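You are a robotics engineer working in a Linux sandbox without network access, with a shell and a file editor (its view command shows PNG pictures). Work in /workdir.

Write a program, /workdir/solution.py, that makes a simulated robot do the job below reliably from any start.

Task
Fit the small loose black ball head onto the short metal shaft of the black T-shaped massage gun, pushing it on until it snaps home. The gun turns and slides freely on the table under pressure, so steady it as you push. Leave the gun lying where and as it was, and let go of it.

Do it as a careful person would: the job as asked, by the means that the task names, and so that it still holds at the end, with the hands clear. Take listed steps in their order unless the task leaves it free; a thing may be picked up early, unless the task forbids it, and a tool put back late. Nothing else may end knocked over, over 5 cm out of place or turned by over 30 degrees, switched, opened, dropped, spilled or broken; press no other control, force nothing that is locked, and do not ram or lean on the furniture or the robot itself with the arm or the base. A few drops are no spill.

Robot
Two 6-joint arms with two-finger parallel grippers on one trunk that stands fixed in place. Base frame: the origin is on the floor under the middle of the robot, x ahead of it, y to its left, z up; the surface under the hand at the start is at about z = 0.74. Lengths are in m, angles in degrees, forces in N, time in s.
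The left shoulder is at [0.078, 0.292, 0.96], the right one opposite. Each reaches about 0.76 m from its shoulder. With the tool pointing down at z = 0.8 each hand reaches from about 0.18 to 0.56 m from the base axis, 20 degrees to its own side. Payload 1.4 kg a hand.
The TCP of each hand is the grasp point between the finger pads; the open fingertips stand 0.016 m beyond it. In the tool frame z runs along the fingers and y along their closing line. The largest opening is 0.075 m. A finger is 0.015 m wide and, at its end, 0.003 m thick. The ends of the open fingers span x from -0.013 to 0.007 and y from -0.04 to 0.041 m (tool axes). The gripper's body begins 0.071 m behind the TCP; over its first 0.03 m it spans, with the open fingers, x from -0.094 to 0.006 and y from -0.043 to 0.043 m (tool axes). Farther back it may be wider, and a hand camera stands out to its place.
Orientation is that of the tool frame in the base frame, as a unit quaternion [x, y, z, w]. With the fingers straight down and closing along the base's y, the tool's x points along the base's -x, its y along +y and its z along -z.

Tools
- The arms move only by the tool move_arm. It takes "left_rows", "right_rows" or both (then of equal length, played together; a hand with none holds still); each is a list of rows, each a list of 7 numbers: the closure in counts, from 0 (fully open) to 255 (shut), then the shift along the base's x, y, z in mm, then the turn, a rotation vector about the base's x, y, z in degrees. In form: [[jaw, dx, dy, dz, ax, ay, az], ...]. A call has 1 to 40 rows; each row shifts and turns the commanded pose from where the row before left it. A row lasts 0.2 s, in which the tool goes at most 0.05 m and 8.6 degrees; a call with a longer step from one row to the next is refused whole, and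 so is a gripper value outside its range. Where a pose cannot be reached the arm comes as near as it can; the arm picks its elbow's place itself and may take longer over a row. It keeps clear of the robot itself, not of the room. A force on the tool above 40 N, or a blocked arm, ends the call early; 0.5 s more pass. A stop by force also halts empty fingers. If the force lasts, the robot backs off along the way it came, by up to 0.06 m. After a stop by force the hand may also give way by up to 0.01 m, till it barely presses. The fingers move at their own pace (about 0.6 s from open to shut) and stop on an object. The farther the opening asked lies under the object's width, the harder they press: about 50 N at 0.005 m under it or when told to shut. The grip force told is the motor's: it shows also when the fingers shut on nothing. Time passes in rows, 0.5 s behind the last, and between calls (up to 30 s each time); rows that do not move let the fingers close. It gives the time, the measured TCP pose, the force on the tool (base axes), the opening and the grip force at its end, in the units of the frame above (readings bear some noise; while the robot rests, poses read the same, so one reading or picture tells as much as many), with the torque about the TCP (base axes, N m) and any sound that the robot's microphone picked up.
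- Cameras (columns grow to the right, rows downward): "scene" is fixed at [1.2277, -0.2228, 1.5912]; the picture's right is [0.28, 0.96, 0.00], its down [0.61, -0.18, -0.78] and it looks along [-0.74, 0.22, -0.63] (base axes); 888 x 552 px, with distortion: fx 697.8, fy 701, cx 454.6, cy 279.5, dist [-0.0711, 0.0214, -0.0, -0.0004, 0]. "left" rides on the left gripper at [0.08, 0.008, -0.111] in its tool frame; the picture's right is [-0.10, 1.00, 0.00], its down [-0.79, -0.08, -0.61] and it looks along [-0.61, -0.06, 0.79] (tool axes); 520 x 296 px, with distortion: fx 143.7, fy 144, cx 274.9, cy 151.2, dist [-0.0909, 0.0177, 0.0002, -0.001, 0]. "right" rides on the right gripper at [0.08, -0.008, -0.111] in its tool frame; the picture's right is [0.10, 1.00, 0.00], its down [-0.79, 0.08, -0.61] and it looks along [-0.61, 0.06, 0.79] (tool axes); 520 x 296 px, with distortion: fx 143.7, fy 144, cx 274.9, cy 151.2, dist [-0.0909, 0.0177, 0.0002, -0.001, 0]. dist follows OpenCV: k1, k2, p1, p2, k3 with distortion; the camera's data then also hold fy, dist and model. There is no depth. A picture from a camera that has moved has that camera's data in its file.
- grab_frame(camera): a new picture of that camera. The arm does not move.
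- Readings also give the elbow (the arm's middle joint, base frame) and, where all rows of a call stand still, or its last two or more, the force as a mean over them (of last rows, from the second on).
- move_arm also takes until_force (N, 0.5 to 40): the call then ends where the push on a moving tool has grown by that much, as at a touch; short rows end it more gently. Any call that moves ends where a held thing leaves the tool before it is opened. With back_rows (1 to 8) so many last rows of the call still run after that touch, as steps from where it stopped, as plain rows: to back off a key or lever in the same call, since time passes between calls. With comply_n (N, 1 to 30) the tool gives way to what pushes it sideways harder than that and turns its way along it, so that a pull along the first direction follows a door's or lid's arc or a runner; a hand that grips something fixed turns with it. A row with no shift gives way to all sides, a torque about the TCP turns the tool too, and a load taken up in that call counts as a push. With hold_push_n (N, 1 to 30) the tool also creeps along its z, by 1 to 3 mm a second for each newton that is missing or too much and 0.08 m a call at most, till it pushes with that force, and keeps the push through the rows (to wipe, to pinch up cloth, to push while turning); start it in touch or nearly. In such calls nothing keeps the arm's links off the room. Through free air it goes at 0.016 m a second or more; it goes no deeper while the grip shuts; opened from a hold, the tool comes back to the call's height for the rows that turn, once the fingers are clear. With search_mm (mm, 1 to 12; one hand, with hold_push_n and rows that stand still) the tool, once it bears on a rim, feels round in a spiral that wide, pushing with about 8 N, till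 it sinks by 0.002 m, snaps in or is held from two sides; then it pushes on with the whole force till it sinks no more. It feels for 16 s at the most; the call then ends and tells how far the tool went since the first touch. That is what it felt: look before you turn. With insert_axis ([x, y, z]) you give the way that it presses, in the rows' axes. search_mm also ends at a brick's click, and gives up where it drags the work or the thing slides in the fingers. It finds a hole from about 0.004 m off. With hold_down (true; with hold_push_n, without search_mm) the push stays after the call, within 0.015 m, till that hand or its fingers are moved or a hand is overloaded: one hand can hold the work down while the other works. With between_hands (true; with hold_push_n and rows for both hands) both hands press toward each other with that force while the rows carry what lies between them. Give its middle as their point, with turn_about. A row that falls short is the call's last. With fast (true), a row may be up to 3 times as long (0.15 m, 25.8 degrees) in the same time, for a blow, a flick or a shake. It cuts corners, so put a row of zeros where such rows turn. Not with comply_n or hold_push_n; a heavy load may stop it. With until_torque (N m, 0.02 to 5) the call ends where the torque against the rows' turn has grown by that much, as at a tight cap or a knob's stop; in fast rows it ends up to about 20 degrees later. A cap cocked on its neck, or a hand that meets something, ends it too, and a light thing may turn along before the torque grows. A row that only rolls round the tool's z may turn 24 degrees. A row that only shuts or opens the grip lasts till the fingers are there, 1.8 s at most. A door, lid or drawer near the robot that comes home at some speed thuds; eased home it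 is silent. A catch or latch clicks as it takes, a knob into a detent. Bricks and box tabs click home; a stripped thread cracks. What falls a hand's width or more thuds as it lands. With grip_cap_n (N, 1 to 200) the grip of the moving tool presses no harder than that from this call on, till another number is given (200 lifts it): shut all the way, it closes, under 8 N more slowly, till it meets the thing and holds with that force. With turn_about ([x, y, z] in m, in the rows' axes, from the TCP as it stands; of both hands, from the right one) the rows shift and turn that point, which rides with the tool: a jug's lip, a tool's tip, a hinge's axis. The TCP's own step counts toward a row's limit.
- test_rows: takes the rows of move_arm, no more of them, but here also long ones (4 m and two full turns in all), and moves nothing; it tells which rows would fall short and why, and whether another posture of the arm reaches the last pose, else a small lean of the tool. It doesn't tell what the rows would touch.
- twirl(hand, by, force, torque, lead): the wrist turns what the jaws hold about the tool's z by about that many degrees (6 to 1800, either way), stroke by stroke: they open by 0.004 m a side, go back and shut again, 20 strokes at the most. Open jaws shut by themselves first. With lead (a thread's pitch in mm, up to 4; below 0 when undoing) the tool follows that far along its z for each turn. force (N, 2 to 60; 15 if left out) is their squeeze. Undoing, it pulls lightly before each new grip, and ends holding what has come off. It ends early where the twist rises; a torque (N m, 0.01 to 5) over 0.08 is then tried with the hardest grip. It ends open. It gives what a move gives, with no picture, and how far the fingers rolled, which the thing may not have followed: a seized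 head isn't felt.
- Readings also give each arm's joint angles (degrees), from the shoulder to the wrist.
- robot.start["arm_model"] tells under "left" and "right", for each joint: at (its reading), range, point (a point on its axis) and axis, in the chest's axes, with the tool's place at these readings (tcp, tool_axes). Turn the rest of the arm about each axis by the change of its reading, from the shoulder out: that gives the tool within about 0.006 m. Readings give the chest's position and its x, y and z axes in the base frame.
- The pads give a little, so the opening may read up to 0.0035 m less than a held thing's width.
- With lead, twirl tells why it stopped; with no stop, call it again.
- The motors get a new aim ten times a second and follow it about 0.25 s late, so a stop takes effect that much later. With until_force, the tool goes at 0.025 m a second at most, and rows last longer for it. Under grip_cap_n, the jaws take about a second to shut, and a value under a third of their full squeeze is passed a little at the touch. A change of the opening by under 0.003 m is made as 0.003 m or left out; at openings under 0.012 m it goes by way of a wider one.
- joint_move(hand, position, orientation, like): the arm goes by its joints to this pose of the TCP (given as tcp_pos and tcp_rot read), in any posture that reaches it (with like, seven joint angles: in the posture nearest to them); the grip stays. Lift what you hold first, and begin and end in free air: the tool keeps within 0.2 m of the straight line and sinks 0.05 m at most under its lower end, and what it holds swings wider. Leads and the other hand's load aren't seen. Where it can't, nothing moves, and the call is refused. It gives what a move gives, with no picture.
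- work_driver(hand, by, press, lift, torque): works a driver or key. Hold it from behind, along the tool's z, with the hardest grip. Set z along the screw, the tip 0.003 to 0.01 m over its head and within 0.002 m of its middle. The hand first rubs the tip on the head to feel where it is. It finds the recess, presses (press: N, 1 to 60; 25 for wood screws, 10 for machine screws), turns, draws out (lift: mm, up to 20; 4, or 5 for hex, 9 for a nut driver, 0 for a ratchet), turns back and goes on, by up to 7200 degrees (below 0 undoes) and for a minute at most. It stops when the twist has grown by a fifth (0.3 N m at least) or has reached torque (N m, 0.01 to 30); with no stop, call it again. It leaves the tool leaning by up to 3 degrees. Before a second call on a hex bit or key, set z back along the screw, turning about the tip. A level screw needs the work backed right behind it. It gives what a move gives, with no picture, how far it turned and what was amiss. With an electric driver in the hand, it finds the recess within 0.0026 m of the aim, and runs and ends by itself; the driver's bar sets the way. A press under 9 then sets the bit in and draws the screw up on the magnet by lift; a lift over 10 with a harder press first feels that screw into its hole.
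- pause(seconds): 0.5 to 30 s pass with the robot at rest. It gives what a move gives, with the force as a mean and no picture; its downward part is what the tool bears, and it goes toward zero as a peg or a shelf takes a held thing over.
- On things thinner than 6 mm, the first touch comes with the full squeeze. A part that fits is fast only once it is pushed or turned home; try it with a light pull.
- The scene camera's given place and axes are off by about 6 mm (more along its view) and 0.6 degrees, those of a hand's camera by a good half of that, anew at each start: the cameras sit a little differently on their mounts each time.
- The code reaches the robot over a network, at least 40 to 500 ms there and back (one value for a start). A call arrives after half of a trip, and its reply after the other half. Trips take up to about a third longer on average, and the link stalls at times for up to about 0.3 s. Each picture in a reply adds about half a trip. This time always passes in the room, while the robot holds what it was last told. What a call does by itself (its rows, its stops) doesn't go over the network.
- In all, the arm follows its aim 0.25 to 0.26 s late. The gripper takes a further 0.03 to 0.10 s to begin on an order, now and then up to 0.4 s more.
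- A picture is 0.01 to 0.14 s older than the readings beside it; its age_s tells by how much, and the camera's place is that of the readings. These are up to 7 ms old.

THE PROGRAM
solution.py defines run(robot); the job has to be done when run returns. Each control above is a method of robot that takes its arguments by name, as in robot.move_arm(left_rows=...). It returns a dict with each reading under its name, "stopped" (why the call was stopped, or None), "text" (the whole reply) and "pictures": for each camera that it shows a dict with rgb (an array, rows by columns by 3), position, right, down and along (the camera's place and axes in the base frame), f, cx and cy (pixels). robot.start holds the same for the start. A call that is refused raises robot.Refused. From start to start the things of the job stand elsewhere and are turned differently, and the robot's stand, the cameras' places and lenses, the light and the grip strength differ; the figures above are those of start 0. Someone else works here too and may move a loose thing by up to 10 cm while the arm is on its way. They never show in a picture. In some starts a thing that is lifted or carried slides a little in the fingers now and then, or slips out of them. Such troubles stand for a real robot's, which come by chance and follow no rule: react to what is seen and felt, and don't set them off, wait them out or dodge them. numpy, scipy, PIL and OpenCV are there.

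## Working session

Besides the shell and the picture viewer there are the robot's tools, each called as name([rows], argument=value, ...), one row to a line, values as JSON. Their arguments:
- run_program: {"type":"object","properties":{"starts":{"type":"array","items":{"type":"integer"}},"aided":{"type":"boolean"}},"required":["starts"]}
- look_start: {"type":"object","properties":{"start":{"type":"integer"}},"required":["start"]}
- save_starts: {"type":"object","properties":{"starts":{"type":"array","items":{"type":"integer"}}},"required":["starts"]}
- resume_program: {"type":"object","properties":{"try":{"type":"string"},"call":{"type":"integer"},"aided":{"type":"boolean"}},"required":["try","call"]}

Start 0 reads:
clock: 0.0
left_tcp_pos: [0.2809, 0.1816, 1.0072]
left_tcp_rot: [0.0, 1.0, -0.002, 0.002]
left_wrist_force: [0.3, 0.6, 0.3]
left_ft_torque: [0.01, 0.04, -0.03]
left_finger_gap: 0.075
left_grasp_force: 0.0
left_joint angles: [24.0, 3.8, 0.0, 94.4, 81.5, 89.9, 24.0]
left_elbow: [0.094, 0.2849, 1.2231]
right_tcp_pos: [0.329, -0.0627, 0.939]
right_tcp_rot: [-0.001, 1.0, 0.0, 0.004]
right_wrist_force: [-0.9, 0.0, -0.2]
right_ft_torque: [0.0, -0.02, 0.01]
right_finger_gap: 0.075
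right_grasp_force: 0.0
right_joint angles: [37.3, 26.9, 0.0, 80.5, 72.2, 90.3, 37.2]
right_elbow: [0.171, -0.2161, 1.196]
chest position: [-0.0, 0.0, 0.9599]
chest axes: [[1.0, -0.0002, 0.0], [0.0002, 1.0, 0.0], [0.0, 0.0, 1.0]]
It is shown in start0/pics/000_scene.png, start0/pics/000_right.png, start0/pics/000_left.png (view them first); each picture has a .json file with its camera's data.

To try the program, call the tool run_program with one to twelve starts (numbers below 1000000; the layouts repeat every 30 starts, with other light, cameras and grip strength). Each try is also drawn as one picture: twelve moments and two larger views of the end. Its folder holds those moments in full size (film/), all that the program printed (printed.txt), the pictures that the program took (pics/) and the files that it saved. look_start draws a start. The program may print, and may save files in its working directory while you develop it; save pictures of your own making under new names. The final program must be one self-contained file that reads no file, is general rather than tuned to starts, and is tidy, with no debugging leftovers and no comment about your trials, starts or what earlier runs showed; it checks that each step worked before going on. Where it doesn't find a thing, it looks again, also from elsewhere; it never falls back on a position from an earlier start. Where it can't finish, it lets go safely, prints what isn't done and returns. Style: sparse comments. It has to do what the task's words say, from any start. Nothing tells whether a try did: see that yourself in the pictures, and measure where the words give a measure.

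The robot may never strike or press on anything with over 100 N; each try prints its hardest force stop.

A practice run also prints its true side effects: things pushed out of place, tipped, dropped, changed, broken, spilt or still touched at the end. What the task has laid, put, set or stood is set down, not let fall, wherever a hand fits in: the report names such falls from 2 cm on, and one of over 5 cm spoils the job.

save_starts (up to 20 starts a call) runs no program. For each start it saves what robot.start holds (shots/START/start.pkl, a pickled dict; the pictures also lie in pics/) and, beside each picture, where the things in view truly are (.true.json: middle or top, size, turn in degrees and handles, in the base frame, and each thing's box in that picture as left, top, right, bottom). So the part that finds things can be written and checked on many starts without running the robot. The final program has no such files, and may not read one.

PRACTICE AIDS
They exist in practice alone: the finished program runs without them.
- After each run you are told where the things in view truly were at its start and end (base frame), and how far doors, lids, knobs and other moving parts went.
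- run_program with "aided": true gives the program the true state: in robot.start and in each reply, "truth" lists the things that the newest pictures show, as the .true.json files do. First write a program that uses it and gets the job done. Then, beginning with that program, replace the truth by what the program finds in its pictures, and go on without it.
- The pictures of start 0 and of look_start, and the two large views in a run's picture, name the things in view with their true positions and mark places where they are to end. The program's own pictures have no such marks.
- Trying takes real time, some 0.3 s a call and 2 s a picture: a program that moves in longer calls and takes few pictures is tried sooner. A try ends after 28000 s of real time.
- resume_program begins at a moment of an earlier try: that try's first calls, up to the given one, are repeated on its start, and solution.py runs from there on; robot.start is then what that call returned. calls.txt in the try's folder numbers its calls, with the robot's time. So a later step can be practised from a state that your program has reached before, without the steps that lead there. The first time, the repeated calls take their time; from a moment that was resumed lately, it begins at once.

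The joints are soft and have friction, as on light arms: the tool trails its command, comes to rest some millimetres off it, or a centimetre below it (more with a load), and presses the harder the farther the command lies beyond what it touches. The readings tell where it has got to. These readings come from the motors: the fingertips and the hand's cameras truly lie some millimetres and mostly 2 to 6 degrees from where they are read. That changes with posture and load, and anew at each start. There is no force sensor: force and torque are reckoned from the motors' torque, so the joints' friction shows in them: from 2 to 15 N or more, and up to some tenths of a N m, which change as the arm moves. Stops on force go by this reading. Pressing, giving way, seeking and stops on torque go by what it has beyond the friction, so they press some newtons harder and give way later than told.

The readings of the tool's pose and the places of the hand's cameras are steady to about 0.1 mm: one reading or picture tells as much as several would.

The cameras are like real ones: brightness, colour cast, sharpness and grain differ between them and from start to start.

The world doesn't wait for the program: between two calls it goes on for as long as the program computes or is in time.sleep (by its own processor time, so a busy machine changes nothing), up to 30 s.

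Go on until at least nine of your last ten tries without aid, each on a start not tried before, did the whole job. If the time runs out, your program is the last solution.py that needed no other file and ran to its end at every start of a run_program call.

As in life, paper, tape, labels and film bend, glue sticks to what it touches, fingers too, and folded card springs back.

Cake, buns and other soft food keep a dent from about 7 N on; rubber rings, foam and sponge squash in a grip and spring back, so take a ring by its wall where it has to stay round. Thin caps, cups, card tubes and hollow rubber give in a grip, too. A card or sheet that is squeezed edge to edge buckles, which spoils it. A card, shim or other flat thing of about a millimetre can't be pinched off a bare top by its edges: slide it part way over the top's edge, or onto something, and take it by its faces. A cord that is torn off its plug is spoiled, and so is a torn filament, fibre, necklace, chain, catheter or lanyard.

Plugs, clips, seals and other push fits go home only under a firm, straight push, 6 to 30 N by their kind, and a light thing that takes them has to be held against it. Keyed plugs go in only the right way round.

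```bash
cd /workdir; ls -laR . | head -50; cat start0/pics/*.json; nproc; free -g; python3 -V; python3 -c "import cv2, scipy, numpy; print(cv2.__version__, scipy.__version__, numpy.__version__)"
```

```text
.:
total 16
drwxr-xr-x  4 agent agent 4096 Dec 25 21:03 .
drwxr-xr-x 22 root  root  4096 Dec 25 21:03 ..
drwxr-xr-x  2 agent agent 4096 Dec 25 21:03 pics
drwxr-xr-x  3 agent agent 4096 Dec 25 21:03 start0

./pics:
total 8
drwxr-xr-x 2 agent agent 4096 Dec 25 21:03 .
drwxr-xr-x 4 agent agent 4096 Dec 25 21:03 ..

./start0:
total 12
drwxr-xr-x 3 agent agent 4096 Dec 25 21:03 .
drwxr-xr-x 4 agent agent 4096 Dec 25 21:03 ..
drwxr-xr-x 2 agent agent 4096 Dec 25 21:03 pics

./start0/pics:
total 980
drwxr-xr-x 2 agent agent   4096 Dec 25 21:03 .
drwxr-xr-x 3 agent agent   4096 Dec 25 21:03 ..
-rw-r--r-- 1 agent agent    277 Jan  1  1970 000_left.json
-rw-r--r-- 1 agent agent 209755 Jan  1  1970 000_left.png
-rw-r--r-- 1 agent agent    271 Jan  1  1970 000_right.json
-rw-r--r-- 1 agent agent 187841 Jan  1  1970 000_right.png
-rw-r--r-- 1 agent agent    273 Jan  1  1970 000_scene.json
-rw-r--r-- 1 agent agent 579262 Jan  1  1970 000_scene.png
{"position": [0.2001, 0.1893, 1.1172], "right": [0.0969, 0.9953, -0.0031], "down": [0.7843, -0.0744, 0.6159], "along": [0.6128, -0.062, -0.7878], "f": 143.7, "cx": 274.9, "cy": 151.2, "fy": 144.0, "dist": [-0.0909, 0.0177, 0.0002, -0.001, 0], "model": "radial", "age_s": 0.025}{"position": [0.2475, -0.0708, 1.05], "right": [-0.1001, 0.995, -0.0], "down": [0.7815, 0.0786, 0.6189], "along": [0.6158, 0.062, -0.7855], "f": 143.7, "cx": 274.9, "cy": 151.2, "fy": 144.0, "dist": [-0.0909, 0.0177, 0.0002, -0.001, 0], "model": "radial", "age_s": 0.026}{"position": [1.2277, -0.2228, 1.5912], "right": [0.278, 0.9606, 0.0], "down": [0.6064, -0.1755,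 -0.7755], "along": [-0.745, 0.2156, -0.6313], "f": 697.8, "cx": 454.6, "cy": 279.5, "fy": 701.0, "dist": [-0.0711, 0.0214, -0.0, -0.0004, 0], "model": "radial", "age_s": 0.036}2
               total        used        free      shared  buff/cache   available
Mem:               3           0           3           0           0           3
Swap:              0           0           0
Python 3.13.15
4.12.0 1.16.1 2.3.5
```

View /workdir/start0/pics/000_scene.png

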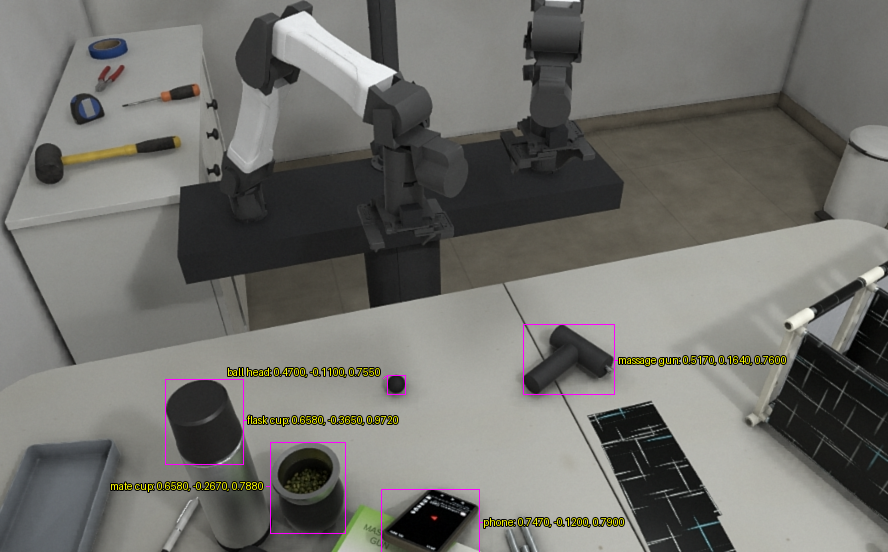

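View /workdir/start0/pics/000_right.png

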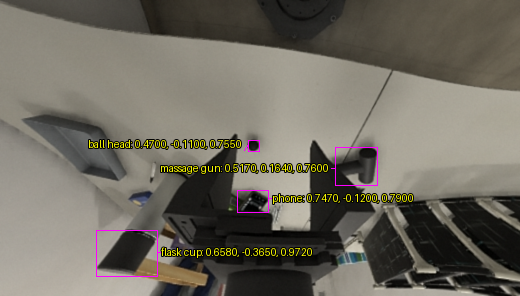

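View /workdir/start0/pics/000_left.png

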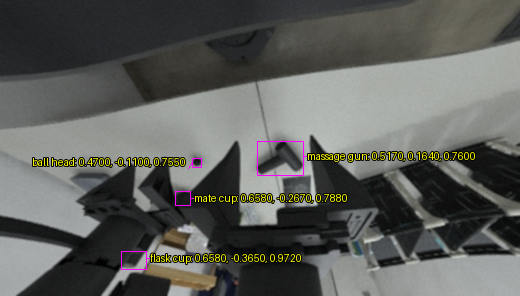

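save_starts(starts=[0,1,2,3,4,5,6,7,8,9,10,11,12,13,14,15,16,17,18,19])

```text
shots/0: start.pkl, pics/000_scene.true.json, pics/000_right.true.json, pics/000_left.true.json
shots/1: start.pkl, pics/000_scene.true.json, pics/000_right.true.json, pics/000_left.true.json
shots/2: start.pkl, pics/000_scene.true.json, pics/000_right.true.json, pics/000_left.true.json
shots/3: start.pkl, pics/000_scene.true.json, pics/000_right.true.json, pics/000_left.true.json
shots/4: start.pkl, pics/000_scene.true.json, pics/000_right.true.json, pics/000_left.true.json
shots/5: start.pkl, pics/000_scene.true.json, pics/000_right.true.json, pics/000_left.true.json
shots/6: start.pkl, pics/000_scene.true.json, pics/000_right.true.json, pics/000_left.true.json
shots/7: start.pkl, pics/000_scene.true.json, pics/000_right.true.json, pics/000_left.true.json
shots/8: start.pkl, pics/000_scene.true.json, pics/000_right.true.json, pics/000_left.true.json
shots/9: start.pkl, pics/000_scene.true.json, pics/000_right.true.json, pics/000_left.true.json
shots/10: start.pkl, pics/000_scene.true.json, pics/000_right.true.json, pics/000_left.true.json
shots/11: start.pkl, pics/000_scene.true.json, pics/000_right.true.json, pics/000_left.true.json
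shots/12: start.pkl, pics/000_scene.true.json, pics/000_right.true.json, pics/000_left.true.json
shots/13: start.pkl, pics/000_scene.true.json, pics/000_right.true.json, pics/000_left.true.json
shots/14: start.pkl, pics/000_scene.true.json, pics/000_right.true.json, pics/000_left.true.json
shots/15: start.pkl, pics/000_scene.true.json, pics/000_right.true.json, pics/000_left.true.json
shots/16: start.pkl, pics/000_scene.true.json, pics/000_right.true.json, pics/000_left.true.json
shots/17: start.pkl, pics/000_scene.true.json, pics/000_right.true.json, pics/000_left.true.json
shots/18: start.pkl, pics/000_scene.true.json, pics/000_right.true.json, pics/000_left.true.json
shots/19: start.pkl, pics/000_scene.true.json, pics/000_right.true.json, pics/000_left.true.json
```

```bash
cd /workdir; ls shots/0 shots/0/pics; cat shots/0/pics/000_scene.true.json; echo; python3 -c "
import pickle
d=pickle.load(open('shots/0/start.pkl','rb'))
for k,v in d.items():
    if k=='pictures':
        for c,p in v.items():
            print(c,{a:(b.shape if hasattr(b,'shape') else b) for a,b in p.items()})
    else: print(k,':',v)
"
```

```text
shots/0:
pics
start.pkl

shots/0/pics:
000_left.json
000_left.png
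000_left.true.json
000_right.json
000_right.png
000_right.true.json
000_scene.json
000_scene.png
000_scene.true.json
{"time_s": 0.0, "things": [{"name": "massage gun", "centre": [0.517, 0.164, 0.76], "size": [0.118, 0.136, 0.042], "yaw": 27.0, "tilt": 1, "foot_top_z": [0.737, 0.782], "box": [523, 324, 614, 394]}, {"name": "ball head", "centre": [0.47, -0.11, 0.755], "size": [0.03, 0.03, 0.03], "yaw": -90.0, "tilt": 0, "foot_top_z": [0.74, 0.77], "box": [387, 375, 405, 394]}, {"name": "mate cup", "centre": [0.658, -0.267, 0.788], "size": [0.088, 0.088, 0.097], "yaw": -90.0, "tilt": 0, "foot_top_z": [0.74, 0.837], "box": [270, 442, 345, 533]}, {"name": "phone", "centre": [0.747, -0.12, 0.79], "size": [0.078, 0.165, 0.01], "yaw": -130.0, "tilt": 34, "foot_top_z": [0.74, 0.84], "box": [381, 489, 479, 560]}, {"name": "flask cup", "centre": [0.658, -0.365, 0.972], "size": [0.073, 0.071, 0.066], "yaw": -70.0, "tilt": 0, "foot_top_z": [0.939, 1.005], "box": [165, 379, 243, 464]}]}
stopped : None
text : clock: 0.0
left_tcp_pos: [0.2809, 0.1816, 1.0072]
left_tcp_rot: [0.0, 1.0, -0.002, 0.002]
left_wrist_force: [0.3, 0.6, 0.3]
left_ft_torque: [0.01, 0.04, -0.03]
left_finger_gap: 0.075
left_grasp_force: 0.0
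left_joint angles: [24.0, 3.8, 0.0, 94.4, 81.5, 89.9, 24.0]
left_elbow: [0.094, 0.2849, 1.2231]
right_tcp_pos: [0.329, -0.0627, 0.939]
right_tcp_rot: [-0.001, 1.0, 0.0, 0.004]
right_wrist_force: [-0.9, 0.0, -0.2]
right_ft_torque: [0.0, -0.02, 0.01]
right_finger_gap: 0.075
right_grasp_force: 0.0
right_joint angles: [37.3, 26.9, 0.0, 80.5, 72.2, 90.3, 37.2]
right_elbow: [0.171, -0.2161, 1.196]
chest position: [-0.0, 0.0, 0.9599]
chest axes: [[1.0, -0.0002, 0.0], [0.0002, 1.0, 0.0], [0.0, 0.0, 1.0]]
clock : 0.0
left_tcp_pos : [0.2809, 0.1816, 1.0072]
left_tcp_rot : [0.0, 1.0, -0.002, 0.002]
left_wrist_force : [0.3, 0.6, 0.3]
left_ft_torque : [0.01, 0.04, -0.03]
left_finger_gap : 0.075
left_grasp_force : 0.0
left_joint angles : [24.0, 3.8, 0.0, 94.4, 81.5, 89.9, 24.0]
left_elbow : [0.094, 0.2849, 1.2231]
right_tcp_pos : [0.329, -0.0627, 0.939]
right_tcp_rot : [-0.001, 1.0, 0.0, 0.004]
right_wrist_force : [-0.9, 0.0, -0.2]
right_ft_torque : [0.0, -0.02, 0.01]
right_finger_gap : 0.075
right_grasp_force : 0.0
right_joint angles : [37.3, 26.9, 0.0, 80.5, 72.2, 90.3, 37.2]
right_elbow : [0.171, -0.2161, 1.196]
chest position : [-0.0, 0.0, 0.9599]
chest axes : [[1.0, -0.0002, 0.0], [0.0002, 1.0, 0.0], [0.0, 0.0, 1.0]]
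scene {'position': (3,), 'right': (3,), 'down': (3,), 'along': (3,), 'f': 697.8, 'cx': 454.6, 'cy': 279.5, 'fy': 701.0, 'dist': (5,), 'model': 'radial', 'age_s': 0.036, 'rgb': (552, 888, 3)}
right {'position': (3,), 'right': (3,), 'down': (3,), 'along': (3,), 'f': 143.7, 'cx': 274.9, 'cy': 151.2, 'fy': 144.0, 'dist': (5,), 'model': 'radial', 'age_s': 0.026, 'rgb': (296, 520, 3)}
left {'position': (3,), 'right': (3,), 'down': (3,), 'along': (3,), 'f': 143.7, 'cx': 274.9, 'cy': 151.2, 'fy': 144.0, 'dist': (5,), 'model': 'radial', 'age_s': 0.025, 'rgb': (296, 520, 3)}
arm_model : {'left': {'at': [24.0, 3.82, 0.0, 94.38, 81.47, 89.88, 24.03], 'range': [[-148.0, 173.0], [-88.0, 118.0], [0.0, 0.0], [2.0, 175.0], [-88.0, 88.0], [2.0, 178.0], [-118.0, 118.0]], 'point': [[0.06, 0.3, -0.0409], [0.0783, 0.2918, 0.0], [0.0783, 0.2918, 0.0], [0.0943, 0.2847, 0.2634], [0.3237, 0.1826, 0.2878], [0.3602, 0.1664, 0.214], [0.3242, 0.1823, 0.1785]], 'axis': [[0.0, 0.0, -1.0], [0.4067, 0.9136, 0.0], [0.0, 0.0, 0.0], [0.4067, 0.9136, 0.0], [0.4067, 0.9136, 0.0], [0.9135, -0.4067, 0.0056], [-0.0043, 0.0041, 1.0]], 'slides': [False, False, False, False, False, False, False], 'tcp': [0.2808, 0.1817, 0.0473], 'tool_axes': [[-1.0, -0.0005, -0.0043], [-0.0005, 1.0, -0.0041], [0.0043, -0.0041, -1.0]]}, 'right': {'at': [37.31, 26.85, 0.0, 80.52, 72.23, 90.28, 37.16], 'range': [[-148.0, 173.0], [-88.0, 118.0], [0.0, 0.0], [2.0, 175.0], [-88.0, 88.0], [2.0, 178.0], [-118.0, 118.0]], 'point': [[0.06, -0.3, -0.0409], [0.0759, -0.2879, 0.0], [0.0759, -0.2879, 0.0], [0.1707, -0.2156, 0.2355], [0.3709, -0.063, 0.2196], [0.4028, -0.0387, 0.1459], [0.3717, -0.0627, 0.1103]], 'axis': [[0.0, 0.0, 1.0], [-0.6062, 0.7953, 0.0], [0.0, 0.0, 0.0], [-0.6062, 0.7953, 0.0], [-0.6062, 0.7953, 0.0], [-0.7953, -0.6062, -0.0069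], [0.0085, 0.0003, -1.0]], 'slides': [False, False, False, False, False, False, False], 'tcp': [0.3288, -0.0627, -0.021], 'tool_axes': [[-1.0, -0.0027, -0.0085], [-0.0027, 1.0, 0.0003], [0.0085, 0.0003, -1.0]]}}
```

save_starts(starts=[20,21,22,23,24,25,26,27,28,29])

```text
shots/20: start.pkl, pics/000_scene.true.json, pics/000_right.true.json, pics/000_left.true.json
shots/21: start.pkl, pics/000_scene.true.json, pics/000_right.true.json, pics/000_left.true.json
shots/22: start.pkl, pics/000_scene.true.json, pics/000_right.true.json, pics/000_left.true.json
shots/23: start.pkl, pics/000_scene.true.json, pics/000_right.true.json, pics/000_left.true.json
shots/24: start.pkl, pics/000_scene.true.json, pics/000_right.true.json, pics/000_left.true.json
shots/25: start.pkl, pics/000_scene.true.json, pics/000_right.true.json, pics/000_left.true.json
shots/26: start.pkl, pics/000_scene.true.json, pics/000_right.true.json, pics/000_left.true.json
shots/27: start.pkl, pics/000_scene.true.json, pics/000_right.true.json, pics/000_left.true.json
shots/28: start.pkl, pics/000_scene.true.json, pics/000_right.true.json, pics/000_left.true.json
shots/29: start.pkl, pics/000_scene.true.json, pics/000_right.true.json, pics/000_left.true.json
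```

```bash
cd /workdir; mkdir -p dev; cat > dev/ls.py <<'E'
import pickle, json, numpy as np, cv2
ims=[]
for s in range(30):
    d=pickle.load(open(f'shots/{s}/start.pkl','rb'))
    t=json.load(open(f'shots/{s}/pics/000_scene.true.json'))['things']
    T={x['name']:x for x in t}
    g=T.get('massage gun'); b=T.get('ball head')
    print(s,'gun',g and (g['centre'],g['size'],g['yaw'],g['tilt'],g['foot_top_z']),'ball',b and (b['centre'],b['size'],b['yaw'],b['tilt']), [n for n in T if n not in('massage gun','ball head')], np.round(d['pictures']['scene']['position'],2), d['chest position'])
    im=d['pictures']['scene']['rgb'][:,:,::-1].copy()
    cv2.putText(im,str(s),(10,40),0,1.4,(0,255,255),3)
    ims.append(cv2.resize(im,(592,368),interpolation=cv2.INTER_AREA))
for k in range(0,30,9):
    sub=ims[k:k+9]
    while len(sub)<9: sub.append(np.zeros_like(ims[0]))
    cv2.imwrite(f'dev/m{k//9}.png',np.vstack([np.hstack(sub[i:i+3]) for i in range(0,9,3)]))
E
python3 dev/ls.py
```

```text
0 gun ([0.517, 0.164, 0.76], [0.118, 0.136, 0.042], 27.0, 1, [0.737, 0.782]) ball ([0.47, -0.11, 0.755], [0.03, 0.03, 0.03], -90.0, 0) ['mate cup', 'phone', 'flask cup'] [ 1.23 -0.22  1.59] [-0.0, 0.0, 0.9599]
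1 gun ([0.363, 0.012, 0.76], [0.118, 0.136, 0.042], -71.0, 1, [0.737, 0.782]) ball ([0.37, -0.11, 0.755], [0.03, 0.03, 0.03], -90.0, 0) ['mate cup', 'flask cup', 'vacuum flask', 'flat side panel', 'phone', 'inner tier steel tube', 'panel sleeve', 'inner tier side panel', 'pen', 'carton lid', 'green carton', 'black case'] [ 0.77 -0.15  1.35] [0.0, 0.0001, 0.9599]
2 gun ([0.345, 0.221, 0.76], [0.118, 0.136, 0.042], 11.0, 1, [0.737, 0.782]) ball ([0.37, -0.01, 0.755], [0.03, 0.03, 0.03], -90.0, 0) ['flat side panel', 'mate cup', 'inner tier steel tube', 'panel sleeve', 'inner tier side panel', 'flask cup', 'phone', 'vacuum flask'] [0.67 0.02 1.5 ] [-0.0, -0.0001, 0.9598]
3 gun ([0.487, 0.027, 0.76], [0.118, 0.136, 0.042], -95.0, 1, [0.737, 0.782]) ball ([0.42, -0.11, 0.755], [0.03, 0.03, 0.03], -90.0, 0) ['flat side panel', 'flask cup', 'mate cup', 'vacuum flask', 'inner tier steel tube', 'panel sleeve', 'phone'] [0.96 0.1  1.25] [0.0, 0.0002, 0.9599]
4 gun ([0.385, 0.173, 0.76], [0.118, 0.136, 0.042], -149.0, 1, [0.737, 0.782]) ball ([0.37, -0.06, 0.755], [0.03, 0.03, 0.03], -90.0, 0) ['mate cup', 'flat side panel', 'phone', 'flask cup', 'inner tier steel tube', 'panel sleeve', 'vacuum flask', 'inner tier side panel'] [ 1.22 -0.01  1.47] [0.0002, 0.0001, 0.9599]
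5 gun ([0.403, 0.117, 0.76], [0.118, 0.136, 0.042], 59.0, 1, [0.737, 0.782]) ball ([0.42, -0.11, 0.755], [0.03, 0.03, 0.03], -90.0, 0) ['mate cup', 'flat side panel', 'flask cup', 'phone', 'vacuum flask', 'inner tier steel tube', 'panel sleeve', 'inner tier side panel'] [ 1.15 -0.23  1.47] [0.0001, -0.0001, 0.9598]
6 gun ([0.405, 0.123, 0.76], [0.118, 0.136, 0.042], -107.0, 1, [0.737, 0.782]) ball ([0.47, -0.06, 0.755], [0.03, 0.03, 0.03], -90.0, 0) ['mate cup', 'flask cup', 'vacuum flask', 'phone'] [0.77 0.33 1.37] [-0.0, 0.0001, 0.9601]
7 gun ([0.358, 0.146, 0.76], [0.118, 0.136, 0.042], 167.0, 1, [0.737, 0.782]) ball ([0.42, -0.06, 0.755], [0.03, 0.03, 0.03], -90.0, 0) ['flask cup', 'mate cup', 'vacuum flask', 'phone', 'panel sleeve', 'flat side panel'] [0.79 0.34 1.28] [-0.0001, -0.0, 0.9599]
8 gun ([0.57, 0.1, 0.76], [0.118, 0.136, 0.042], -109.0, 1, [0.737, 0.782]) ball ([0.42, -0.06, 0.755], [0.03, 0.03, 0.03], -90.0, 0) ['flat side panel', 'mate cup', 'flask cup', 'vacuum flask', 'phone'] [0.99 0.26 1.32] [0.0001, -0.0, 0.9601]
9 gun ([0.475, 0.121, 0.76], [0.118, 0.136, 0.042], -110.0, 1, [0.737, 0.782]) ball ([0.42, -0.06, 0.755], [0.03, 0.03, 0.03], -90.0, 0) ['mate cup', 'flask cup', 'vacuum flask', 'phone', 'flat side panel', 'panel sleeve'] [0.14 0.6  1.33] [-0.0, -0.0001, 0.9601]
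10 gun ([0.412, 0.183, 0.76], [0.118, 0.136, 0.042], 13.0, 1, [0.737, 0.782]) ball ([0.37, -0.06, 0.755], [0.03, 0.03, 0.03], -90.0, 0) ['mate cup', 'flask cup', 'vacuum flask', 'panel sleeve', 'phone', 'flat side panel', 'inner tier side panel'] [ 0.82 -0.05  1.42] [-0.0001, -0.0, 0.9599]
11 gun ([0.468, 0.181, 0.76], [0.118, 0.136, 0.042], 66.0, 1, [0.737, 0.782]) ball ([0.42, -0.06, 0.755], [0.03, 0.03, 0.03], -90.0, 0) ['mate cup', 'flask cup', 'vacuum flask', 'phone', 'flat side panel', 'inner tier steel tube', 'panel sleeve'] [ 0.89 -0.2   1.35] [-0.0, -0.0, 0.96]
12 gun ([0.391, 0.183, 0.76], [0.118, 0.136, 0.042], 178.0, 1, [0.737, 0.782]) ball ([0.42, -0.06, 0.755], [0.03, 0.03, 0.03], -90.0, 0) ['mate cup', 'flask cup', 'vacuum flask', 'flat side panel', 'phone', 'inner tier steel tube', 'panel sleeve'] [ 1.2  -0.02  1.44] [-0.0001, 0.0, 0.9599]
13 gun ([0.343, 0.124, 0.76], [0.118, 0.136, 0.042], -116.0, 1, [0.737, 0.782]) ball ([0.37, -0.11, 0.755], [0.03, 0.03, 0.03], -90.0, 0) ['mate cup', 'phone', 'flask cup', 'vacuum flask', 'flat side panel', 'inner tier steel tube', 'panel sleeve', 'carton lid'] [ 0.77 -0.03  1.41] [0.0, -0.0001, 0.9599]
14 gun ([0.369, 0.115, 0.76], [0.118, 0.136, 0.042], -62.0, 1, [0.737, 0.782]) ball ([0.42, -0.06, 0.755], [0.03, 0.03, 0.03], -90.0, 0) ['mate cup', 'flask cup', 'flat side panel', 'inner tier steel tube', 'panel sleeve', 'vacuum flask'] [ 0.49 -0.43  1.35] [-0.0001, -0.0001, 0.9598]
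15 gun ([0.331, 0.058, 0.76], [0.118, 0.136, 0.042], -55.0, 1, [0.737, 0.782]) ball ([0.37, -0.06, 0.755], [0.03, 0.03, 0.03], -90.0, 0) ['flat side panel', 'mate cup', 'flask cup', 'vacuum flask', 'phone', 'inner tier steel tube', 'panel sleeve', 'loose steel tube', 'inner tier side panel'] [0.   0.57 1.25] [-0.0, -0.0, 0.9601]
16 gun ([0.4, 0.205, 0.76], [0.118, 0.136, 0.042], 122.0, 1, [0.737, 0.782]) ball ([0.37, -0.06, 0.755], [0.03, 0.03, 0.03], -90.0, 0) ['mate cup', 'flat side panel', 'flask cup', 'vacuum flask', 'phone', 'inner tier steel tube', 'panel sleeve', 'inner tier side panel'] [ 0.84 -0.08  1.41] [-0.0001, 0.0, 0.9601]
17 gun ([0.399, 0.15, 0.76], [0.118, 0.136, 0.042], 2.0, 1, [0.737, 0.782]) ball ([0.47, -0.06, 0.755], [0.03, 0.03, 0.03], -90.0, 0) [] [0.78 0.12 1.41] [0.0, 0.0002, 0.9599]
18 gun ([0.547, 0.091, 0.76], [0.118, 0.136, 0.042], 128.0, 1, [0.737, 0.782]) ball ([0.47, -0.06, 0.755], [0.03, 0.03, 0.03], -90.0, 0) ['mate cup', 'flask cup', 'vacuum flask', 'flat side panel'] [1.22 0.46 1.49] [0.0, -0.0002, 0.9598]
19 gun ([0.443, 0.149, 0.76], [0.118, 0.136, 0.042], 139.0, 1, [0.737, 0.782]) ball ([0.47, -0.06, 0.755], [0.03, 0.03, 0.03], -90.0, 0) [] [0.86 0.39 1.25] [0.0001, -0.0001, 0.96]
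20 gun ([0.404, 0.072, 0.76], [0.118, 0.136, 0.042], 46.0, 1, [0.737, 0.782]) ball ([0.47, -0.11, 0.755], [0.03, 0.03, 0.03], -90.0, 0) ['mate cup', 'flask cup', 'vacuum flask', 'phone', 'flat side panel', 'panel sleeve'] [0.76 0.09 1.45] [-0.0001, -0.0001, 0.96]
21 gun ([0.426, 0.162, 0.76], [0.118, 0.136, 0.042], -83.0, 1, [0.737, 0.782]) ball ([0.42, -0.11, 0.755], [0.03, 0.03, 0.03], -90.0, 0) ['flat side panel', 'inner tier steel tube', 'panel sleeve', 'inner tier side panel', 'mate cup', 'flask cup'] [0.95 0.12 1.28] [0.0001, -0.0001, 0.96]
22 gun ([0.448, 0.161, 0.76], [0.118, 0.136, 0.042], -89.0, 1, [0.737, 0.782]) ball ([0.42, -0.06, 0.755], [0.03, 0.03, 0.03], -90.0, 0) ['mate cup', 'flask cup', 'vacuum flask', 'flat side panel', 'phone', 'inner tier steel tube', 'panel sleeve'] [ 0.56 -0.53  1.25] [-0.0, -0.0001, 0.9601]
23 gun ([0.342, 0.153, 0.76], [0.118, 0.136, 0.042], 135.0, 1, [0.737, 0.782]) ball ([0.42, -0.06, 0.755], [0.03, 0.03, 0.03], -90.0, 0) ['mate cup', 'flask cup', 'vacuum flask', 'flat side panel', 'phone', 'inner tier steel tube', 'panel sleeve', 'inner tier side panel'] [ 0.94 -0.23  1.65] [-0.0002, 0.0, 0.9602]
24 gun ([0.464, 0.203, 0.76], [0.118, 0.136, 0.042], -7.0, 1, [0.737, 0.782]) ball ([0.42, -0.06, 0.755], [0.03, 0.03, 0.03], -90.0, 0) ['mate cup', 'flask cup', 'inner tier steel tube', 'panel sleeve', 'vacuum flask', 'flat side panel', 'inner tier side panel', 'phone'] [0.95 0.31 1.3 ] [-0.0001, -0.0, 0.96]
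25 gun ([0.348, 0.03, 0.76], [0.118, 0.136, 0.042], 143.0, 1, [0.737, 0.782]) ball ([0.42, -0.11, 0.755], [0.03, 0.03, 0.03], -90.0, 0) ['mate cup', 'flask cup', 'vacuum flask', 'phone', 'flat side panel', 'pen', 'carton lid'] [ 0.91 -0.24  1.69] [0.0001, 0.0001, 0.9601]
26 gun ([0.496, 0.076, 0.76], [0.118, 0.136, 0.042], 10.0, 1, [0.737, 0.782]) ball ([0.42, -0.11, 0.755], [0.03, 0.03, 0.03], -90.0, 0) ['flask cup', 'mate cup', 'vacuum flask', 'phone'] [0.97 0.13 1.27] [-0.0, -0.0001, 0.96]
27 gun ([0.591, 0.172, 0.76], [0.118, 0.136, 0.042], -85.0, 1, [0.737, 0.782]) ball ([0.42, -0.01, 0.755], [0.03, 0.03, 0.03], -90.0, 0) ['mate cup', 'flask cup', 'vacuum flask', 'phone', 'flat side panel', 'pen'] [ 1.   -0.06  1.36] [-0.0002, 0.0, 0.96]
28 gun ([0.49, 0.068, 0.76], [0.118, 0.136, 0.042], -77.0, 1, [0.737, 0.782]) ball ([0.42, -0.11, 0.755], [0.03, 0.03, 0.03], -90.0, 0) ['mate cup', 'flask cup'] [ 0.85 -0.37  1.26] [-0.0003, -0.0001, 0.96]
29 gun ([0.508, 0.127, 0.76], [0.118, 0.136, 0.042], -18.0, 1, [0.737, 0.782]) ball ([0.42, -0.06, 0.755], [0.03, 0.03, 0.03], -90.0, 0) ['flat side panel', 'mate cup', 'flask cup', 'vacuum flask', 'inner tier steel tube', 'panel sleeve'] [ 0.93 -0.1   1.36] [0.0001, 0.0001, 0.9602]
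```

View /workdir/dev/m0.png

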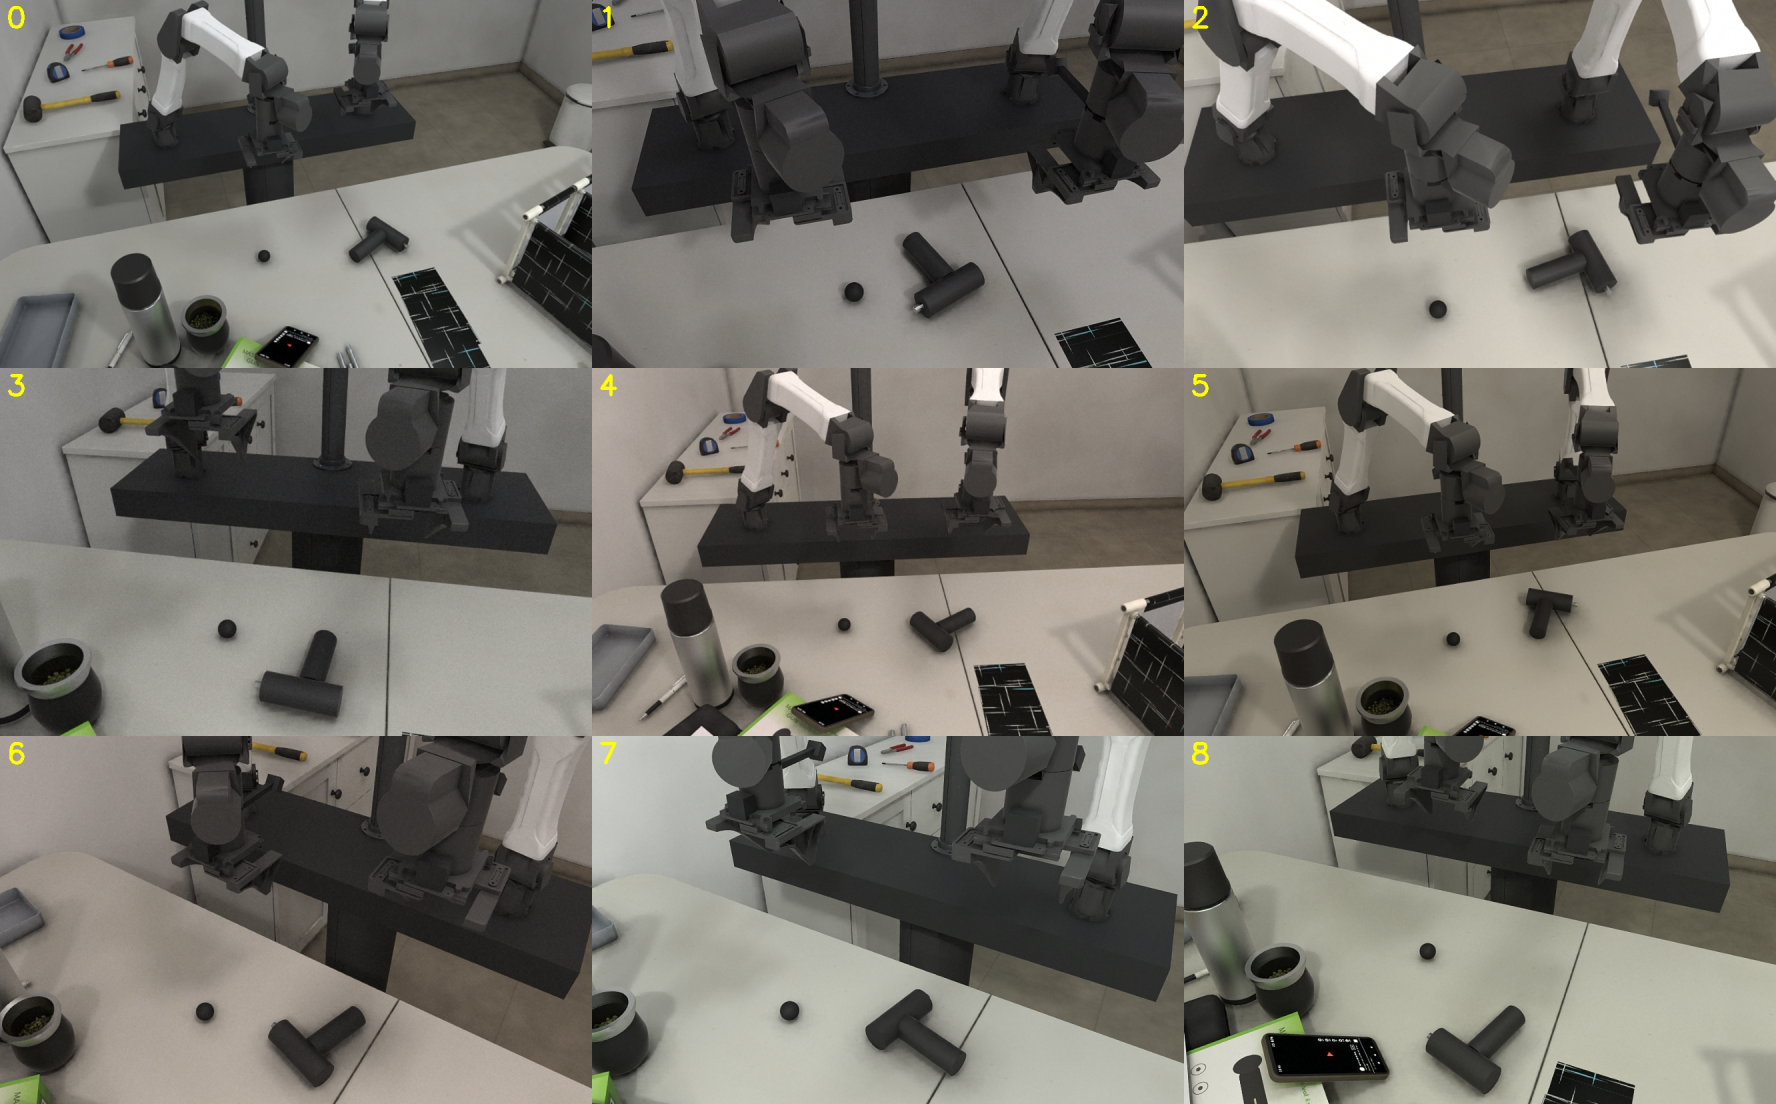

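View /workdir/dev/m1.png

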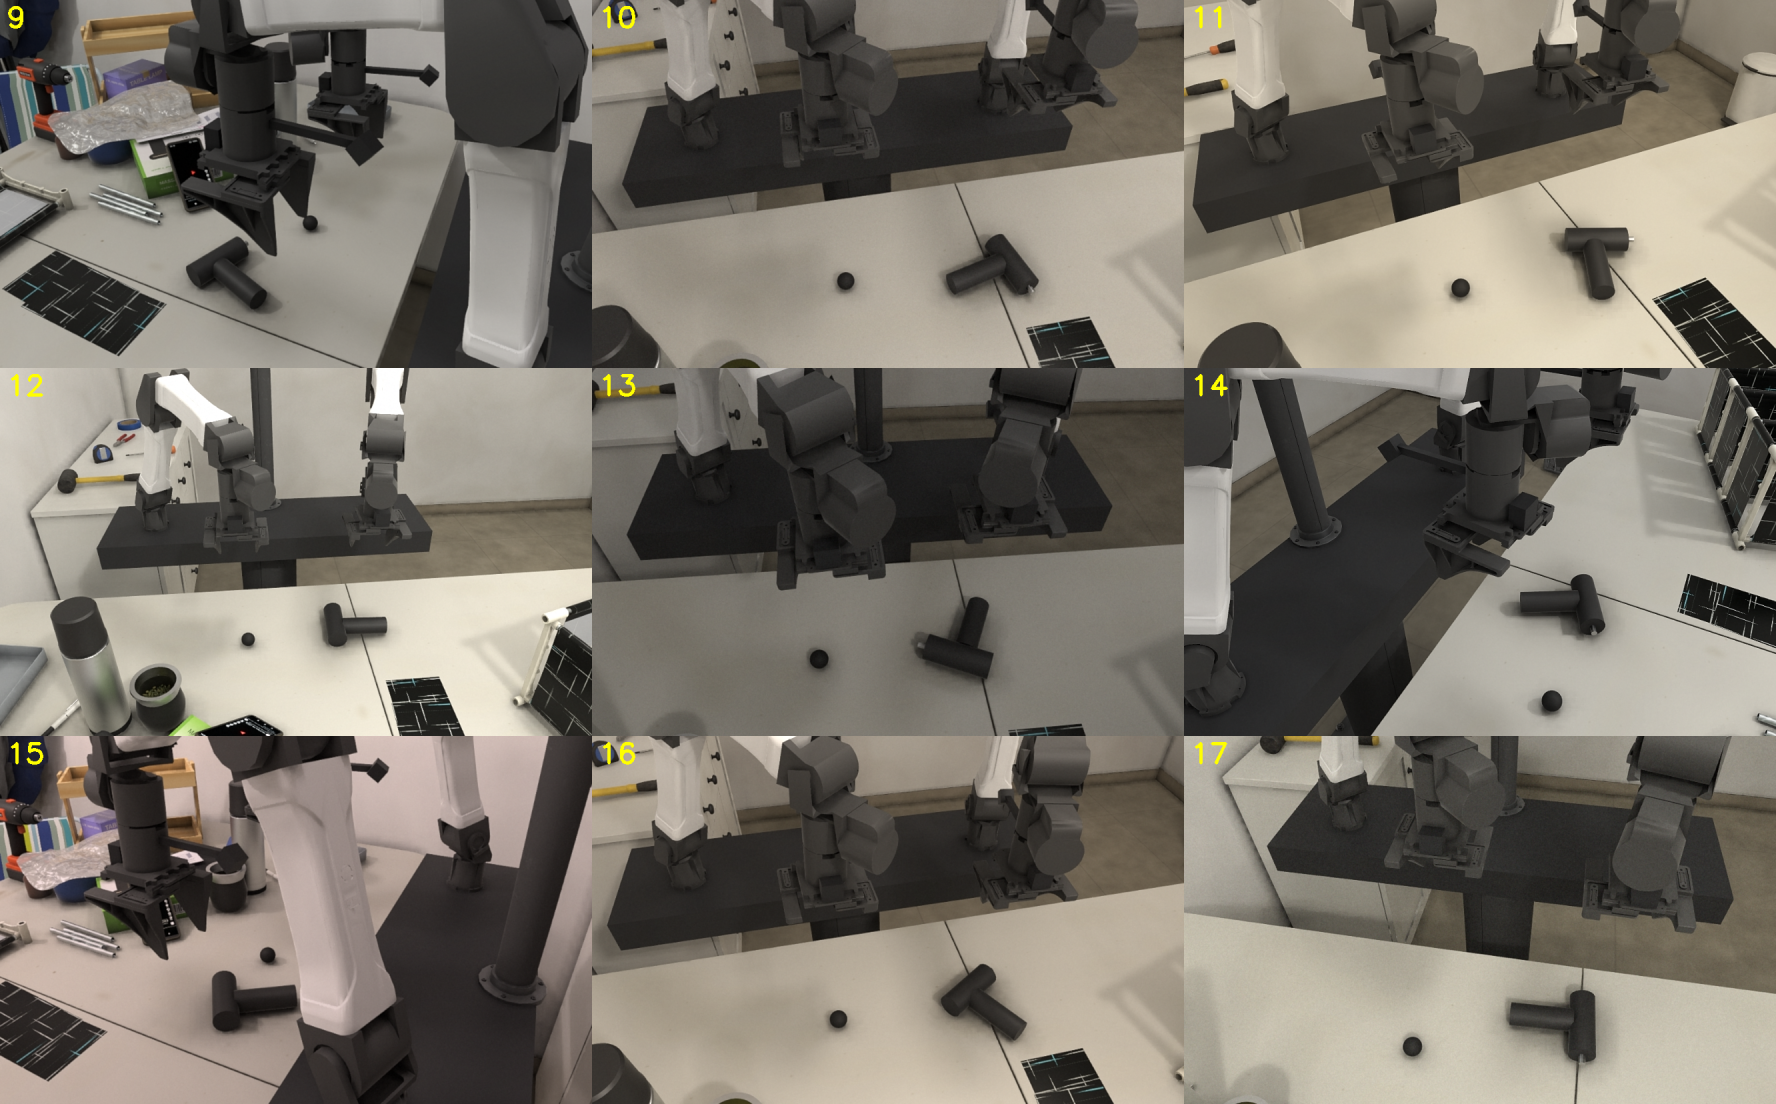

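View /workdir/dev/m2.png

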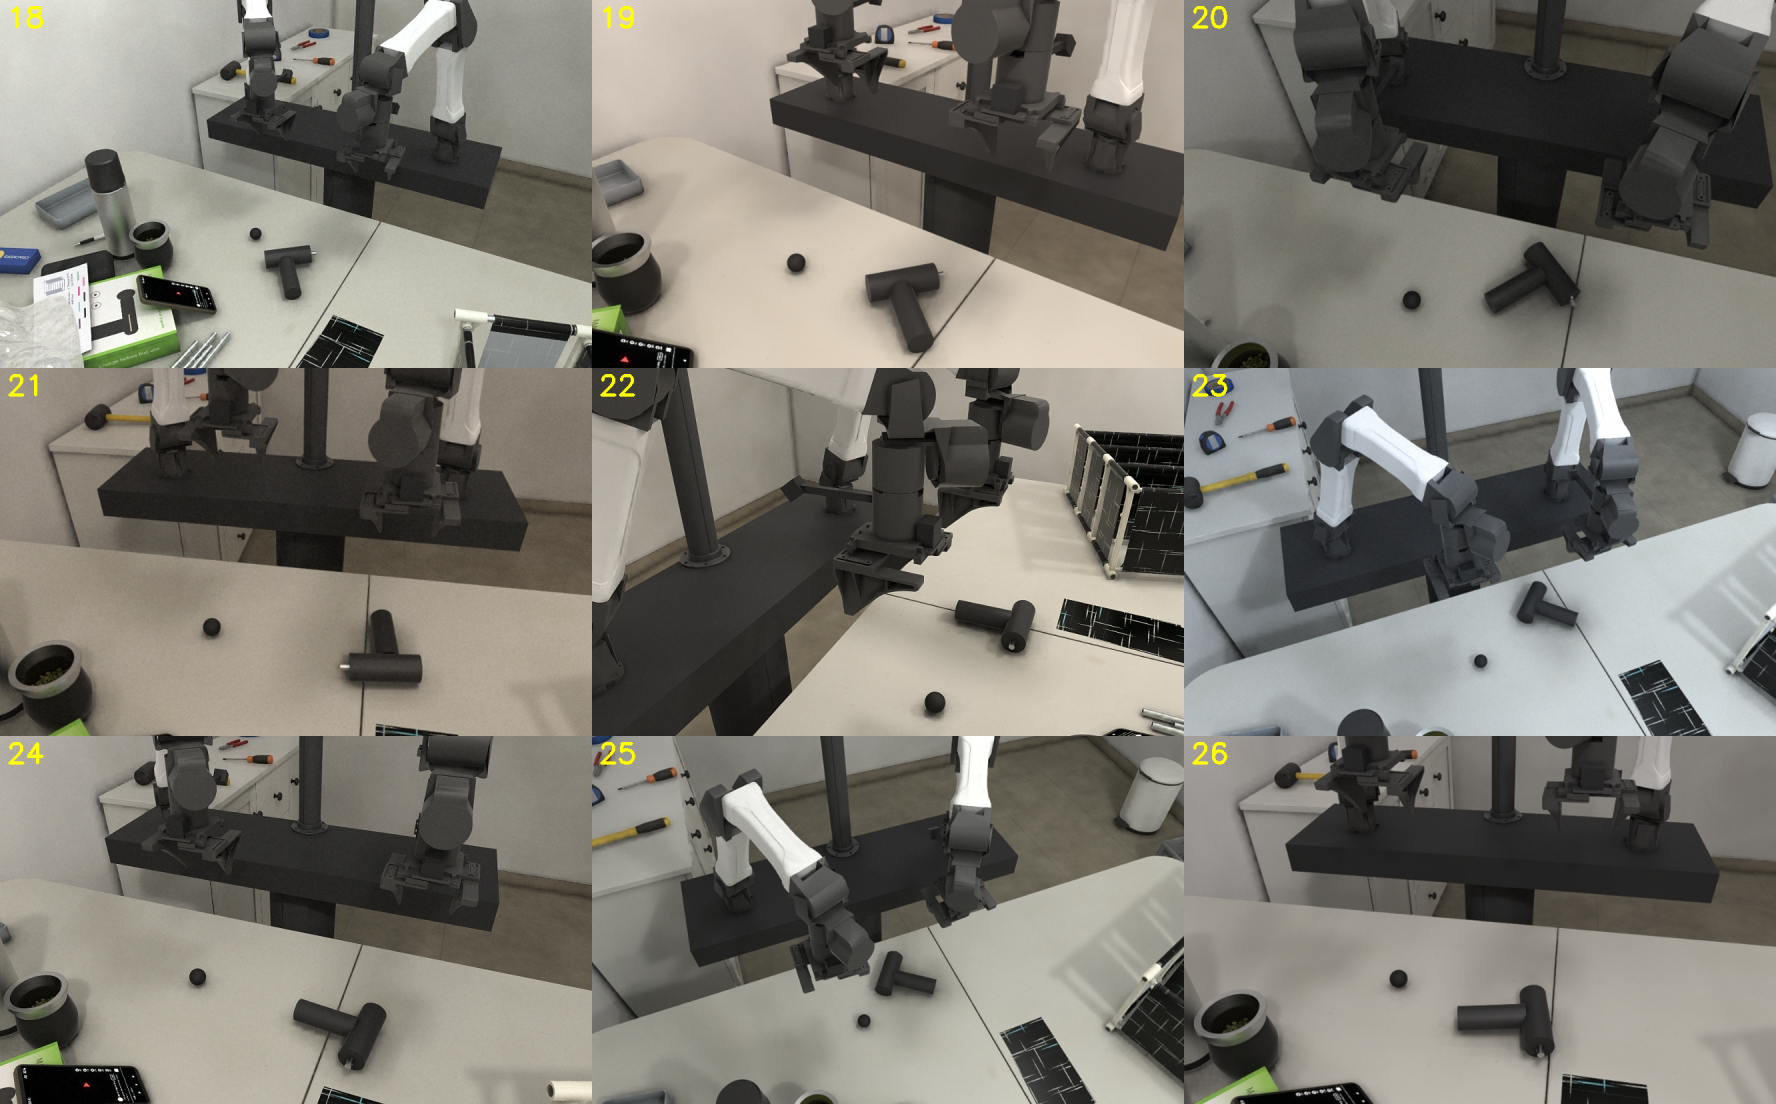

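```bash
cd /workdir; cat > dev/crop.py <<'E'
import pickle, json, numpy as np, cv2
B=[];G=[]
for s in range(30):
    d=pickle.load(open(f'shots/{s}/start.pkl','rb'))
    t=json.load(open(f'shots/{s}/pics/000_scene.true.json'))['things']
    T={x['name']:x for x in t}
    im=d['pictures']['scene']['rgb'][:,:,::-1].copy()
    im=cv2.copyMakeBorder(im,100,100,100,100,0)
    l,tp,r,b=T['ball head']['box']; cx,cy=(l+r)//2+100,(tp+b)//2+100
    c=im[cy-22:cy+22,cx-22:cx+22].astype(np.float32)
    c=np.clip((c/255)**0.5*330,0,255).astype(np.uint8)
    c=cv2.resize(c,(176,176),interpolation=cv2.INTER_CUBIC); cv2.putText(c,str(s),(2,20),0,.7,(0,0,255),2);B.append(c)
    l,tp,r,b=T['massage gun']['box']; cx,cy=(l+r)//2+100,(tp+b)//2+100
    c=im[cy-90:cy+90,cx-90:cx+90].astype(np.float32)
    c=np.clip((c/255)**0.7*290,0,255).astype(np.uint8)
    c=cv2.resize(c,(300,300),interpolation=cv2.INTER_CUBIC); cv2.putText(c,str(s),(2,20),0,.7,(0,0,255),2);G.append(c)
cv2.imwrite('dev/balls.png',np.vstack([np.hstack(B[i:i+10]) for i in range(0,30,10)]))
cv2.imwrite('dev/guns.png',np.vstack([np.hstack(G[i:i+6]) for i in range(0,30,6)]))
E
python3 dev/crop.py
```

```text
(no output)
```

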